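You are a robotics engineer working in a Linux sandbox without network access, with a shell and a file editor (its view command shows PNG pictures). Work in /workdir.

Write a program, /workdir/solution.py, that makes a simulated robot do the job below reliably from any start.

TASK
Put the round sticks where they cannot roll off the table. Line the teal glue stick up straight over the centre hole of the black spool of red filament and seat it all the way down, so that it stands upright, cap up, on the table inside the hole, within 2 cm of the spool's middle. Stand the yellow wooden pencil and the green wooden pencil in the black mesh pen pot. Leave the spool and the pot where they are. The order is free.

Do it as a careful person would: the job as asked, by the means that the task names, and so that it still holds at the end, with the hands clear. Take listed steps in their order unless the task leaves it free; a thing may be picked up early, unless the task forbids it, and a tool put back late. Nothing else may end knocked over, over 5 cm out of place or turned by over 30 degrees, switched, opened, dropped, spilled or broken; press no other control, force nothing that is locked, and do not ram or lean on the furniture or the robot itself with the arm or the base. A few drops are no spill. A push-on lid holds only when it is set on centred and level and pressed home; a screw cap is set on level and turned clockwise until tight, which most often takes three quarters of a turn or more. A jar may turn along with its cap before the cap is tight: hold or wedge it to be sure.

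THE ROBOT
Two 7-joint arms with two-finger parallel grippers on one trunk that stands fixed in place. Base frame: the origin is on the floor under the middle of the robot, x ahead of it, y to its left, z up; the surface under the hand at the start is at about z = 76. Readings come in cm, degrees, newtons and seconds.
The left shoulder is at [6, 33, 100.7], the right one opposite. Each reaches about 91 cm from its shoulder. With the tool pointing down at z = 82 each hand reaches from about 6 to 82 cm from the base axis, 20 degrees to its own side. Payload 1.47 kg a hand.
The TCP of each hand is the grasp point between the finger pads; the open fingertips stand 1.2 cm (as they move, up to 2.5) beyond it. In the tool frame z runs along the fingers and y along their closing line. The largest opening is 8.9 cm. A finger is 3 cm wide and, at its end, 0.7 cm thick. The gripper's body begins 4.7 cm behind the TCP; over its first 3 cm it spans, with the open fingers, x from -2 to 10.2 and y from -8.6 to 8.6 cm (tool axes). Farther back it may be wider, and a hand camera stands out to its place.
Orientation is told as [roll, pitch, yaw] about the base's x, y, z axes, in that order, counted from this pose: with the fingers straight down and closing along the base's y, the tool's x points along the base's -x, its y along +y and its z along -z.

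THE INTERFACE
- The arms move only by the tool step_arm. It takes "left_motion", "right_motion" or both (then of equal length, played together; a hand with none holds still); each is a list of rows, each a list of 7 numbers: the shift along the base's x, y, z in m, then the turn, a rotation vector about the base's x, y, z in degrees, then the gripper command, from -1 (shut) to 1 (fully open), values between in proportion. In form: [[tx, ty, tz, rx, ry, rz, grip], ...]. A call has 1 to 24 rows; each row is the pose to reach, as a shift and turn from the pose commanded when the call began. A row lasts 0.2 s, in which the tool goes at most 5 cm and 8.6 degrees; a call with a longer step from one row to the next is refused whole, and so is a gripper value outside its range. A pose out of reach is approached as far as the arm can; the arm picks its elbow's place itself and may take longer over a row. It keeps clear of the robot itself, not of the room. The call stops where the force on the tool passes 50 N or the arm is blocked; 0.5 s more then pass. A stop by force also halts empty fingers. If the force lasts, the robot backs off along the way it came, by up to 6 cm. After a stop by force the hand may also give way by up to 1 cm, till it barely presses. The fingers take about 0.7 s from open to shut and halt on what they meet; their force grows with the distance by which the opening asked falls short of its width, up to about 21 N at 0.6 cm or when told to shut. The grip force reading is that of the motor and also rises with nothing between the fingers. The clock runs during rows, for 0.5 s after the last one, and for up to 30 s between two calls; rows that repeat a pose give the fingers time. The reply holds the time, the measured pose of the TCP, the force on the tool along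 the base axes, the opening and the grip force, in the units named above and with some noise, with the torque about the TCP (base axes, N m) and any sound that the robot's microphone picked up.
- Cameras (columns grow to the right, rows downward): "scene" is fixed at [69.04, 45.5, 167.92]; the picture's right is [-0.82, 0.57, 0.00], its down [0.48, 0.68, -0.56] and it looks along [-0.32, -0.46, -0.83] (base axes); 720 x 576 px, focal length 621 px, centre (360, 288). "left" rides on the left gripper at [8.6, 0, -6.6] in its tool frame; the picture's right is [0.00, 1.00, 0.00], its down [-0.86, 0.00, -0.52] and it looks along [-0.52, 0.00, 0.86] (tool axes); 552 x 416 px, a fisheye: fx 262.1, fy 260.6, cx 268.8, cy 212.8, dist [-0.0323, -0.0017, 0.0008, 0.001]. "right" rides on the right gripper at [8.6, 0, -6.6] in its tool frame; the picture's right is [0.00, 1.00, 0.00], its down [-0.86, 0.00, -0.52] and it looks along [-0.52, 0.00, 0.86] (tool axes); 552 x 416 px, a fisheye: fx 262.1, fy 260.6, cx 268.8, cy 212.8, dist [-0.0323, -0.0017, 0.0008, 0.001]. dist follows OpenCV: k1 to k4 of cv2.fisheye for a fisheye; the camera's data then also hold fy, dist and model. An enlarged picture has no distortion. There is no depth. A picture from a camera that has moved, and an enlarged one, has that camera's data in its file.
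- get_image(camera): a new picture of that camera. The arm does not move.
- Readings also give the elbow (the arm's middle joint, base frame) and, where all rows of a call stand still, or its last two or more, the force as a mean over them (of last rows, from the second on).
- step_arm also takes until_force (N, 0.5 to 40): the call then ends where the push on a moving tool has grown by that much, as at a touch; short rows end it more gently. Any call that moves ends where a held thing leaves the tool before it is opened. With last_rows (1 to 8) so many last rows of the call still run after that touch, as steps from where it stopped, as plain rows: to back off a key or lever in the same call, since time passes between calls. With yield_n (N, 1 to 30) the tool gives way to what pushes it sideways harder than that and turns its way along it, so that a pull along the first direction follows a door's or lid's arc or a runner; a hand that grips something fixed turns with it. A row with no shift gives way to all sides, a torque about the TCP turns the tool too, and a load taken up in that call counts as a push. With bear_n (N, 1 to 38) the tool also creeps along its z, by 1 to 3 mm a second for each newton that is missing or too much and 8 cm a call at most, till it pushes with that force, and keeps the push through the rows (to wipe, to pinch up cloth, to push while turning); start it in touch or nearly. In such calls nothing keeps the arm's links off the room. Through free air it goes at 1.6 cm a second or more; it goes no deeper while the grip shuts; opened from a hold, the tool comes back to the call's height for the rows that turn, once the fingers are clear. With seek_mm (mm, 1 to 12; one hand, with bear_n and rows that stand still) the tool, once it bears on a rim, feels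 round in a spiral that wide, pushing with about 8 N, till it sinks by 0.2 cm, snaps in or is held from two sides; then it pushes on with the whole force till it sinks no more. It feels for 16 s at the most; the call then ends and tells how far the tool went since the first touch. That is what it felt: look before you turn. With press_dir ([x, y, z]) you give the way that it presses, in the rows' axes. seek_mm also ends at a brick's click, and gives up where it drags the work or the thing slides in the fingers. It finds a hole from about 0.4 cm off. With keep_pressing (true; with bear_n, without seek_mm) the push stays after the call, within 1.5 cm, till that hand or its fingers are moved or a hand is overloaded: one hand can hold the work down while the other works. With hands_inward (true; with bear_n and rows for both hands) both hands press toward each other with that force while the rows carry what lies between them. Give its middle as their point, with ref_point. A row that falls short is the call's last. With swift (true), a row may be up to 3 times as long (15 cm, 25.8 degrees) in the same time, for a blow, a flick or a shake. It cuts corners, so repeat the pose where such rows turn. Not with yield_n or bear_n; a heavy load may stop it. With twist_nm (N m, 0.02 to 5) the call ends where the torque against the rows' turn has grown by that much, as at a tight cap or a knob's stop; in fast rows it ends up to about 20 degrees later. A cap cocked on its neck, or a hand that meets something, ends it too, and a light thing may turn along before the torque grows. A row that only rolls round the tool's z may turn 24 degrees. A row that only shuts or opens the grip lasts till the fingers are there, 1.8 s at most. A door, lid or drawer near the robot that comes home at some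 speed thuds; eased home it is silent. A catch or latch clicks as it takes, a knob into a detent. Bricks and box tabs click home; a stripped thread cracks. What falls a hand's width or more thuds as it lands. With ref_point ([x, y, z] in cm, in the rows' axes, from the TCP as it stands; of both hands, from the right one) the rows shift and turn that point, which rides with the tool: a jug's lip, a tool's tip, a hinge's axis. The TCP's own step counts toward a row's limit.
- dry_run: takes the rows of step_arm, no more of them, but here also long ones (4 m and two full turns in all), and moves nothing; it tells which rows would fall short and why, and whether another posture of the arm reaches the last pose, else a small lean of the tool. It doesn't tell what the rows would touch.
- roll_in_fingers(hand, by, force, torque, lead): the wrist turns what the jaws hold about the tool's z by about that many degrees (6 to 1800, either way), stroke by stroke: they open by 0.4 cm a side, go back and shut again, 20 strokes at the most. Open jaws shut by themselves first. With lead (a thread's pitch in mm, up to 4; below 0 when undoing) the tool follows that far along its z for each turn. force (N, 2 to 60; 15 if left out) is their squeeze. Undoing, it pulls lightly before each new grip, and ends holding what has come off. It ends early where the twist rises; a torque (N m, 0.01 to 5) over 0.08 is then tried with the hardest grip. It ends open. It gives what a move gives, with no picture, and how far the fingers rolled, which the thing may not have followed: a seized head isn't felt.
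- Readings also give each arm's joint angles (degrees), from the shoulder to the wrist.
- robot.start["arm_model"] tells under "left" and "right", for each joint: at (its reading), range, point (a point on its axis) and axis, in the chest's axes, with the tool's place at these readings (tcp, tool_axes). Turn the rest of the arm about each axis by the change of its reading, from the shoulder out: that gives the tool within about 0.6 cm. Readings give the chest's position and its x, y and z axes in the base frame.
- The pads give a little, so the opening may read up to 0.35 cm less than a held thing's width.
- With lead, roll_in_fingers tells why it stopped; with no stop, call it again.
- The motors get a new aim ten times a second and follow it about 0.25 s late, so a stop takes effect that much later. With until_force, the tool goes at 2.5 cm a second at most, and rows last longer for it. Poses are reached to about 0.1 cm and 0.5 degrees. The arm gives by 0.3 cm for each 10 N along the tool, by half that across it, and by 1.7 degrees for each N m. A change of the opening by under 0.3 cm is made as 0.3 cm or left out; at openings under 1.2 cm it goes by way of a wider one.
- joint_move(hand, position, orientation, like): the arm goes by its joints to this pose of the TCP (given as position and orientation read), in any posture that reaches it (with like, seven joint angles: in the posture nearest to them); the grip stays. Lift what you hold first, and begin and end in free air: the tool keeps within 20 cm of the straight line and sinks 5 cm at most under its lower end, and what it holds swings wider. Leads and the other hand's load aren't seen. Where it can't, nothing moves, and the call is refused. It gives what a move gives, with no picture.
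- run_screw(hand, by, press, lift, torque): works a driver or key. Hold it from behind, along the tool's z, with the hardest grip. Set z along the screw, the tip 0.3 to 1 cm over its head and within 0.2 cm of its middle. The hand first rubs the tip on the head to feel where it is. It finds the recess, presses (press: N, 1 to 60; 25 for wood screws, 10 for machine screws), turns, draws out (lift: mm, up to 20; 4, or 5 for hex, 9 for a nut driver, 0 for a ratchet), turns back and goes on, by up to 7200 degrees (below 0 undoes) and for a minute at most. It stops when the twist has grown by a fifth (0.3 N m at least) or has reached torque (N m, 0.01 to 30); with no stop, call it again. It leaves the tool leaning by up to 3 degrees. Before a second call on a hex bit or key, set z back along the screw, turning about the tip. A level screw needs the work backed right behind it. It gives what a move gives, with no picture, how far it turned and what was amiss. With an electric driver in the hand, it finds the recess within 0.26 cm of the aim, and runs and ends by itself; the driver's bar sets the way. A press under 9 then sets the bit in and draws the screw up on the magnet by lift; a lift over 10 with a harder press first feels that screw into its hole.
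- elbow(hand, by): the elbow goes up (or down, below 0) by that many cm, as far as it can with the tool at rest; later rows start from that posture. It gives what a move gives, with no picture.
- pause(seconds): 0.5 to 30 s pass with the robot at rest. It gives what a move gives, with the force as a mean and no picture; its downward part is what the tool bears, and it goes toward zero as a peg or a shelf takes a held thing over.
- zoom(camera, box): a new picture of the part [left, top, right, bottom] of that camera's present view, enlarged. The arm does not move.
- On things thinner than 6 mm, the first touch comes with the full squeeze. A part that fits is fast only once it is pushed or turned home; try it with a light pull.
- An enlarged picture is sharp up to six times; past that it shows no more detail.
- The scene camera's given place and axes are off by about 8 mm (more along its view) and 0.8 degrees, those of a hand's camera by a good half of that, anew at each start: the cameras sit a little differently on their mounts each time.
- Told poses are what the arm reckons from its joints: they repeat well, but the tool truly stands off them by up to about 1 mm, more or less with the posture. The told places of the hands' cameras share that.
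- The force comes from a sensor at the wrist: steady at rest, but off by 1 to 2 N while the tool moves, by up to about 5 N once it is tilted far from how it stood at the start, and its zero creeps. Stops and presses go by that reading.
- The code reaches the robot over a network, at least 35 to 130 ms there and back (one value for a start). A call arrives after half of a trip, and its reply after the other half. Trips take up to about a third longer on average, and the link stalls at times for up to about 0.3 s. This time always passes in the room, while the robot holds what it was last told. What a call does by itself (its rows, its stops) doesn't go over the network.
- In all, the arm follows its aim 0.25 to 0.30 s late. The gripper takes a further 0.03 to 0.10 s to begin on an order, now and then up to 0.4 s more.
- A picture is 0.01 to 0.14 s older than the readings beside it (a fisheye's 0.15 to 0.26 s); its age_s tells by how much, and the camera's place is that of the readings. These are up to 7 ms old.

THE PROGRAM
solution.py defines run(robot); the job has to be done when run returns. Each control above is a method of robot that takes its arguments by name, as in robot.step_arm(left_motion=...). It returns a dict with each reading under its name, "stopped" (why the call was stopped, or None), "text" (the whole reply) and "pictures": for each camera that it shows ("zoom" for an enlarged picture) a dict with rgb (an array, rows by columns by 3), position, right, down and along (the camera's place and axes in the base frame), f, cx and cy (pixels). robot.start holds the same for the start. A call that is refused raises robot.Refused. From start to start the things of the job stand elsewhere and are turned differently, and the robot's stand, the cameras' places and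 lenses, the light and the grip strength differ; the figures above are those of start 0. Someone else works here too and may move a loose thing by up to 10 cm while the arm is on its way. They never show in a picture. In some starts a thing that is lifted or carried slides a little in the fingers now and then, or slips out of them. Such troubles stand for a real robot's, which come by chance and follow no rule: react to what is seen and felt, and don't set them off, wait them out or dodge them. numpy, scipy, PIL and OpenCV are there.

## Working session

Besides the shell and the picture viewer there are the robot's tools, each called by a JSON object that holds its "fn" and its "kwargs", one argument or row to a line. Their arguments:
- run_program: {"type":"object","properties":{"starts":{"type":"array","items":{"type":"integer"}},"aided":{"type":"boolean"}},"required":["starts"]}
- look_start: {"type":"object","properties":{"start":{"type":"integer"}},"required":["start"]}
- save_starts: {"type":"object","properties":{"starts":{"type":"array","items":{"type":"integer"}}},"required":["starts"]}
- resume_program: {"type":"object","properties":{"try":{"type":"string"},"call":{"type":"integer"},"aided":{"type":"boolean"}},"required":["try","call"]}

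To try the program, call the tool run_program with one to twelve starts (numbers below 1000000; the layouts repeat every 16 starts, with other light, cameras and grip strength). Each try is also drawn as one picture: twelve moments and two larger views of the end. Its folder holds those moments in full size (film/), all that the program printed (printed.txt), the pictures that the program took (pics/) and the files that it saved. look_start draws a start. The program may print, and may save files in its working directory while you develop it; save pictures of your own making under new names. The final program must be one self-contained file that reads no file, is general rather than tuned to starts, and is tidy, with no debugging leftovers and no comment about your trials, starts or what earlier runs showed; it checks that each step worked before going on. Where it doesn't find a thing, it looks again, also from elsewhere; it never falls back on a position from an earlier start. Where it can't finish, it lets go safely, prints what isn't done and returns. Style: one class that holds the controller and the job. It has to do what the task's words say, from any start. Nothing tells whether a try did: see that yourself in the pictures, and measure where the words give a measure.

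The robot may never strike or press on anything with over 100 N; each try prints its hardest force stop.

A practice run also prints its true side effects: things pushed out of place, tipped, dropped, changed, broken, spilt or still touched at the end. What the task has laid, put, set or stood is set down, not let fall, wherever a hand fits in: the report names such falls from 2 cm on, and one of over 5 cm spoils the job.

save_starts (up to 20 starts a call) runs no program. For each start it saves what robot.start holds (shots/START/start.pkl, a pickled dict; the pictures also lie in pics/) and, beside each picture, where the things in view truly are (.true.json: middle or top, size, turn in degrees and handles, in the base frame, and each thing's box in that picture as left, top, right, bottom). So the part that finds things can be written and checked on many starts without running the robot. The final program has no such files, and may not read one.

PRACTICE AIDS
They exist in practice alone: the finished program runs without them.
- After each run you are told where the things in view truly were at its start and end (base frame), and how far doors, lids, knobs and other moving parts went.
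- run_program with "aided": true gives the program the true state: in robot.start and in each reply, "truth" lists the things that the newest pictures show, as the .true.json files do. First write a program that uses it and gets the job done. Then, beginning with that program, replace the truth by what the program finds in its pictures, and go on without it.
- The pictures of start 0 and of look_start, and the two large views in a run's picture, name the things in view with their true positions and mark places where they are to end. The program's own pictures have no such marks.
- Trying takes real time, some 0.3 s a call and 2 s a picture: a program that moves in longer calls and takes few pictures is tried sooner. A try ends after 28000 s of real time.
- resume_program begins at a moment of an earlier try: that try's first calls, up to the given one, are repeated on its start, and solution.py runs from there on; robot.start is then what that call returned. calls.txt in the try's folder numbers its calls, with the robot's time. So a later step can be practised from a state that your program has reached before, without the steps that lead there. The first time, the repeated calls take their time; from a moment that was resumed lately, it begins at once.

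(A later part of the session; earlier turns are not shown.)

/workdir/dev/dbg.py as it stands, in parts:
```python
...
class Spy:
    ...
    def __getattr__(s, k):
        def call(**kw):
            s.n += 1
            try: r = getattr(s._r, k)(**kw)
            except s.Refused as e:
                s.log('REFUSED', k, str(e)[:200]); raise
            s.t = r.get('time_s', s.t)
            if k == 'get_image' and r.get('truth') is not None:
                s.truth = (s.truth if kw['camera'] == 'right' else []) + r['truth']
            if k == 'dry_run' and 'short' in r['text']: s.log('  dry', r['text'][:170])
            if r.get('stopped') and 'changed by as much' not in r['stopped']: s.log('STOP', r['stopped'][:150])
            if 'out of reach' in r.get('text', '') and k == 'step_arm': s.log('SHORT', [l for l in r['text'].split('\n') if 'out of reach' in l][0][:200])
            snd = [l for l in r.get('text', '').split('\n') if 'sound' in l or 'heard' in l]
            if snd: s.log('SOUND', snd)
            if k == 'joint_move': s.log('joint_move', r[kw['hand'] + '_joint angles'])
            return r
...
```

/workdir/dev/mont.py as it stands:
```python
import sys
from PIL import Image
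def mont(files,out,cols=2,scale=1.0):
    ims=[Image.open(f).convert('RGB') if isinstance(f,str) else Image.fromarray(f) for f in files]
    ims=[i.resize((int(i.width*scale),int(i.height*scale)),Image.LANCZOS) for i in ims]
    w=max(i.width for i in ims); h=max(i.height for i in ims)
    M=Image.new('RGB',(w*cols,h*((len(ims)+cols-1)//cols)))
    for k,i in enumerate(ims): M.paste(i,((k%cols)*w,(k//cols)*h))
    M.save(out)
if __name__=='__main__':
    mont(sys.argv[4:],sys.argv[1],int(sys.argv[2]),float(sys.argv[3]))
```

```bash
cd /workdir; grep -n "" runs/006_start1/log.txt | sed -n '61,200p' | grep -v " obs " | cut -c1-170 | head -70; cd runs; ls 006_start1/pics | sed -n 20,30p; python3 ../dev/mont.py /tmp/m.png 3 0.85 006_start1/pics/029_left.png 006_start1/pics/030_right.png 006_start1/pics/082_left.png 006_start0/pics/026_left.png 006_start0/pics/027_right.png 006_start0/pics/118_left.png
```

```text
62:[118 162]  held [-4.75  2.11] slant 90.1 was [-4.66  2.11] 89.7 z102 e[ 0.07  0.22 -0.82] dz16.8/16.9 
63:[121 173]  touch z89.10 goal 88.31 F [-1.3, -2.2, -1.7] J [66, 12, -34, 142, 112, 69, -151]
66:[138 193] GRIP green pencil right [  49.4  -47.9   78.5    0.     0.  -198.6] hold 3.8 gap 3.0 cost 0.3
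70:[151 219]  touch z78.50 goal 77.87 F [0.3, 0.0, 0.1] J [-7, 16, -12, 131, 6, 34, -6]
71:[152 220]  shut 0.76
73:[155 222]  held [-8.87  3.29] slant 82.3 was [-4.8   2.09] 90.0 z86 e[a3.71 l0.03 z-1.13 y-0.2] SLID
74:[156 222]  seat (array([  38.7,   -8.2,   94.2,    0. ,   67.3, -259.6]), 3.4)
75:[157 225] STOP stopped in row 5 (right hand): the held thing left the tool; the commanded pose is now the measured one
76:[163 239] TROUBLE green pencil stopped in row 5 (right hand): the held thing left the tool; the commanded pose is now the measured one
78:[167 239] GRIP green pencil right [  49.2  -48.    78.5    0.     0.  -198.1] hold 3.8 gap 3.0 cost 0.3
83:[183 270]  touch z78.51 goal 77.87 F [0.4, 0.0, -0.1] J [-7, 17, -12, 130, 6, 34, -6]
84:[184 271]  shut 0.72
86:[187 272]  held [-7.65  2.91] slant 83.9 was [-4.8   2.09] 90.0 z85 e[a2.55 l-0.03 z-0.74 y-0.3] SLID
87:[188 272]  seat (array([  35.2,   -7.8,   92.9,    0. ,   68.9, -259.6]), 3.4)
88:[189 279] STOP stopped in row 14 (right hand): the held thing left the tool; the commanded pose is now the measured one
89:[189 279] SOUND ['heard: thud']
90:[195 294] TROUBLE green pencil stopped in row 14 (right hand): the held thing left the tool; the commanded pose is now the measured one
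92:[197 294] LOOK [ 45.19 -46.93  76.38]
94:[203 305] GRIP green pencil right [ 59.5 -48.4  78.5   0.    0.  -22.8] hold 3.8 gap 3.0 cost 2.8
99:[217 323]  touch z78.51 goal 77.87 F [-0.3, 0.2, 0.6] J [115, -48, -122, 106, -50, 56, -142]
100:[218 324]  shut 0.76
102:[221 325]  held [-6.08  2.39] slant 87.2 was [-4.8   2.09] 90.0 z86 e[a1.04 l0.01 z-0.29 y-0.1] SLID
103:[222 325]  seat (array([  35.1,   -7.4,   91.2,    0. ,   72.2, -259.6]), 4.9)
104:[223 332] STOP stopped in row 20 (right hand): the held thing left the tool; the commanded pose is now the measured one
105:[223 332] SOUND ['heard: thud']
106:[227 340] TROUBLE green pencil stopped in row 20 (right hand): the held thing left the tool; the commanded pose is now the measured one
108:[229 340] LOOK [ 63.02 -50.03  76.38]
110:[235 352] GRIP glue stick left [ 48.5  17.4  78.5   0.  -20.   88.1] hold 2.9 gap 6.0 cost 4.8
115:[253 380] TROUBLE glue stick it has moved
117:[257 380] GRIP glue stick left [ 48.7  24.2  78.5   0.  -20.   88.3] hold 2.9 gap 6.0 cost 2.6
122:[272 402]  touch z78.49 goal 77.87 F [-0.2, 0.7, 1.4] J [28, 16, -11, 130, -24, 42, -54]
123:[273 404]  shut 2.48
125:[276 405]  held [-1.23  2.52] slant 46.6 was [-1.76  1.97] 70.0 z85 e[ 0.   -0.42 -0.28] dz6.1/3.2 SLID
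126:[277 405]  seat (array([ 62.5,  16. ,  83.5,   0. ,  46.6, 102.4]), 4.1)
128:[280 412]  held [-1.31  2.58] slant 46.3 was [-1.23  2.52] 46.6 z90 e[ 0.14 -0.55  0.18] dz9.7/10.1 
129:[281 418]  touch z87.80 goal 84.97 F [-1.2, -1.8, 0.0] J [8, 24, -4, 110, 65, 52, -118]
131:[284 418]  held [-1.16  2.43] slant 46.7 was [-1.31  2.58] 46.3 z90 e[ 0.07 -0.57  0.28] dz9.7/10.2 
132:[285 418]  seat (array([ 61.5,  14.8,  83.4,   0. ,  46.7, 202.4]), 4.5)
134:[289 427]  held [-4.61  4.58] slant 55.0 was [-1.16  2.43] 46.7 z90 e[-0.11 -0.09 -3.65] dz10.0/10.1 SLID
135:[290 427]  seat (array([ 61. ,  15.1,  87.3,   0. ,  55. , 202.6]), 1.1)
137:[293 431]  held [-3.41  3.87] slant 54.3 was [-4.61  4.58] 55.0 z94 e[ 0.47  0.07 -2.17] dz9.7/10.2 SLID
138:[294 431]  seat (array([ 60.9,  15.1,  85.9,   0. ,  54.3, 202.7]), 1.2)
140:[297 434]  held [-3.87  4.25] slant 54.1 was [-3.41  3.87] 54.3 z93 e[ 0.39  0.09 -2.8 ] dz9.7/10.2 
141:[298 434]  seat (array([ 61. ,  15. ,  86.5,   0. ,  54.1, 202.6]), 1.1)
143:[301 437]  held [-3.87  4.24] slant 54.1 was [-3.87  4.25] 54.1 z93 e[ 0.45  0.12 -2.81] dz9.7/10.2 
144:[303 443]  touch z87.76 goal 84.98 F [-0.7, 0.9, -0.9] J [77, 49, -49, 100, 142, -25, -77]
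146:[313 460] SHORT left hand out of reach, approached as far as the arm can: row 2 (row 2: joint 6, 7 at its end (1 is at the shoulder); short by 0.7 cm and 5.0 degrees)
147:[314 464] joint_move [57.1, -57.6, -38.0, 127.7, -14.3, 88.3, -143.3]
149:[316 464] LOOK [61.51 15.84 82.01]
151:[322 476] GRIP glue stick left [63.2 16.6 85.1  0.   0.  46.7] hold 2.0 gap 6.0 cost 1.6
156:[337 497] LOOK [61.49 15.79 82.06]
158:[343 509] GRIP green pencil right [ 61.7 -48.6  78.5   0.    0.  -17.5] hold 3.8 gap 3.0 cost 1.4
162:[354 525]  touch z78.50 goal 77.87 F [0.1, -0.3, 0.3] J [118, -54, -121, 98, -53, 61, -148]
163:[355 526]  shut 0.72
165:[358 527]  held [-5.43  2.41] slant 88.4 was [-4.8   2.09] 90.0 z85 e[a0.24 l-0.02 z-0.33 y0.0] 
166:[359 527]  seat (array([  35.1,   -7.1,   90.6,    0. ,   73.4, -259.6]), 4.6)
168:[365 545]  held [-5.42  2.47] slant 88.1 was [-5.43  2.41] 88.4 z107 e[ 0.07 -0.24 -0.25] dz16.8/16.8 
169:[368 557]  touch z90.35 goal 89.15 F [-0.1, 0.4, 0.4] J [-62, -67, 109, 101, 0, 97, 115]
172:[383 581] GRIP glue stick left [ 62.9  16.7  84.2   0.    0.  210. ] hold 2.9 gap 6.0 cost 2.1
174:[394 613] TROUBLE glue stick it has moved
176:[396 613] LOOK [61.41 15.86 82.07]
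178:[405 630] END [False, np.True_, np.True_] 169.937239513
021_left.png
022_right.json
022_right.png
025_left.json
025_left.png
026_right.json
026_right.png
028_left.json
028_left.png
029_right.json
029_right.pngTraceback (most recent call last):
  File "/workdir/runs/../dev/mont.py", line 11, in <module>
    mont(sys.argv[4:],sys.argv[1],int(sys.argv[2]),float(sys.argv[3]))
    ~~~~^^^^^^^^^^^^^^^^^^^^^^^^^^^^^^^^^^^^^^^^^^^^^^^^^^^^^^^^^^^^^^
  File "/workdir/runs/../dev/mont.py", line 4, in mont
    ims=[Image.open(f).convert('RGB') if isinstance(f,str) else Image.fromarray(f) for f in files]
         ~~~~~~~~~~^^^
    fp = builtins.open(filename, "rb")
FileNotFoundError: [Errno 2] No such file or directory: '006_start1/pics/029_left.png'
```

View /tmp/m.png

```text
The path /tmp/m.png does not exist. Please provide a valid path.
```

```bash
cd /workdir; sed -i 's/            s.n += 1/            s.n += k != "dry_run"/' dev/dbg.py; cd runs; grep -c . 006_start1/calls.txt;  grep get_image 006_start1/calls.txt | awk '{printf "%s:%s ",$1,$2}' | cut -c1-520; echo; grep get_image 006_start0/calls.txt | awk '{printf "%s:%s ",$1,$2}' | cut -c1-620
```

```text
405
4:4.2 8:9.8 9:11.7 10:11.8 15:19.6 16:19.7 18:22.8 19:22.9 21:27.7 22:27.8 24:30.7 25:30.8 29:35.7 30:35.8 34:43.9 35:44.0 38:47.3 39:47.4 42:53.1 43:53.2 46:57.5 47:57.5 50:61.8 51:61.9 54:66.1 55:66.2 58:70.7 59:70.8 66:86.6 67:86.7 73:96.2 74:96.3 76:100.2 77:100.3 79:106.1 80:106.2 82:109.2 83:109.3 92:124.6 93:124.7 94:127.6 95:127.7 101:137.1 102:137.2 104:143.7 105:143.7 107:146.4 108:146.5 112:151.9 113:152.0 117:161.8 118:161.8 126:179.5 127:179.6 135:193.3 136:193.4 143:208.6 144:208.7 146:213.9 147:214.0

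4:4.5 8:9.9 9:10.8 10:10.9 15:17.8 16:17.9 18:24.1 19:24.2 21:27.2 22:27.3 26:32.9 27:33.0 30:39.3 31:39.5 38:52.1 39:52.2 43:59.9 44:60.1 49:67.4 50:67.5 52:73.2 53:73.4 55:76.3 56:76.4 60:83.5 61:83.6 66:91.6 67:91.8 69:97.8 70:97.9 72:100.6 73:100.8 77:106.1 78:106.3 82:117.1 83:117.3 91:135.3 92:135.5 97:148.2 98:148.3 104:159.6 105:159.8 107:163.6 108:163.7 110:169.2 111:169.3 113:172.3 114:172.5 118:178.1 119:178.2 123:190.8 124:191.0 127:195.3 128:195.4 136:216.2 137:216.4 146:236.1 147:236.2 
```

```bash
cd /workdir/runs; ls 006_start1/pics/*.png | xargs -n1 basename | head -40 | tr '\n' ' '; echo; head -16 006_start1/calls.txt | tr '\n' ';'; echo;  ls 006_start0/pics/*.png | xargs -n1 basename | tr '\n' ' '; cat 006_start0/pics/004_left.json | tr -d ' \n' | cut -c1-500
```

```text
000_left.png 000_right.png 000_scene.png 004_left.png 009_right.png 010_left.png 012_right.png 018_left.png 019_right.png 021_left.png 022_right.png 025_left.png 026_right.png 028_left.png 029_right.png 034_left.png 035_right.png 040_left.png 041_right.png 044_left.png 045_right.png 049_left.png 050_right.png 054_left.png 055_right.png 058_left.png 059_right.png 063_left.png 064_right.png 068_left.png 069_right.png 078_left.png 079_right.png 086_left.png 087_right.png 090_left.png 091_right.png 094_left.png 095_right.png 097_left.png 
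1 1.2 s step_arm;2 2.0 s step_arm;3 4.2 s step_arm;4 4.2 s get_image;5 6.4 s step_arm;6 7.2 s step_arm;7 9.8 s step_arm;8 9.8 s get_image;9 11.7 s get_image;10 11.8 s get_image;11 14.1 s dry_run;12 14.2 s dry_run;13 18.4 s step_arm;14 19.6 s step_arm;15 19.6 s get_image;16 19.7 s get_image;
000_left.png 000_right.png 000_scene.png 004_left.png 009_right.png 010_left.png 011_right.png 017_left.png 018_right.png 021_left.png 022_right.png 024_left.png 025_right.png 030_left.png 031_right.png 035_left.png 036_right.png 045_left.png 046_right.png 051_left.png 052_right.png 058_left.png 059_right.png 062_left.png 063_right.png 065_left.png 066_right.png 071_left.png 072_right.png 078_left.png 079_right.png 082_left.png 083_right.png 085_left.png 086_right.png 091_left.png 092_right.png 098_left.png 099_right.png 109_left.png 110_right.png 116_left.png 117_right.png 124_left.png 125_right.png 128_left.png 129_right.png 131_left.png 132_right.png 135_left.png 136_right.png 140_left.png 141_right.png 146_left.png 147_right.png 150_left.png 151_right.png 161_left.png 162_right.png 172_left.png 173_right.png {"position":[25.98,31.29,118.1],"right":[-0.1279,0.9183,-0.3747],"down":[0.8203,0.3103,0.4804],"along":[0.5574,-0.2459,-0.793],"f":262.1,"cx":268.8,"cy":212.8,"fy":260.6,"dist":[-0.0323,-0.0017,0.0008,0.001],"model":"fisheye","age_s":0.189}xargs: basename: terminated by signal 13
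```

```bash
cd /workdir/runs; python3 ../dev/mont.py /tmp/m.png 3 0.85 006_start1/pics/034_left.png 006_start1/pics/035_right.png 006_start1/pics/097_left.png 006_start0/pics/030_left.png 006_start0/pics/031_right.png 006_start0/pics/140_left.png
```

```text
(no output)
```

View /tmp/m.png

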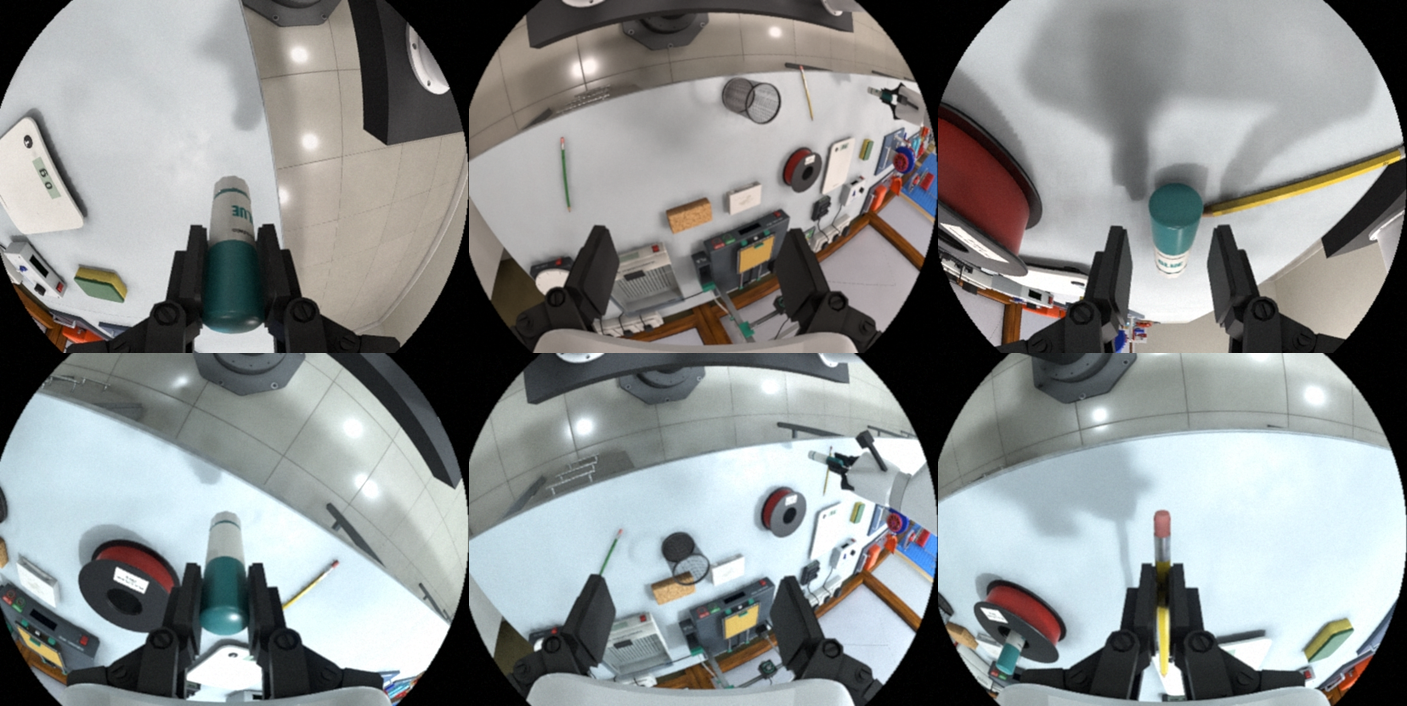

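```bash
cd /workdir/runs; ls 006_start1/pics/*.png | xargs -n1 basename 2>/dev/null| tail -24 | tr '\n' ' '; L=($(ls 006_start1/pics/*left.png | tail -2)); python3 ../dev/mont.py /tmp/m.png 3 0.8 006_start0/pics/110_right.png 006_start0/pics/161_left.png ${L[0]}
```

```text
377_left.png 378_right.png 380_left.png 381_right.png 388_left.png 389_right.png 391_left.png 392_right.png 394_left.png 395_right.png 399_left.png 400_right.png 407_left.png 408_right.png 416_left.png 417_right.png 424_left.png 425_right.png 432_left.png 433_right.png 440_left.png 441_right.png 443_left.png 444_right.png 
```

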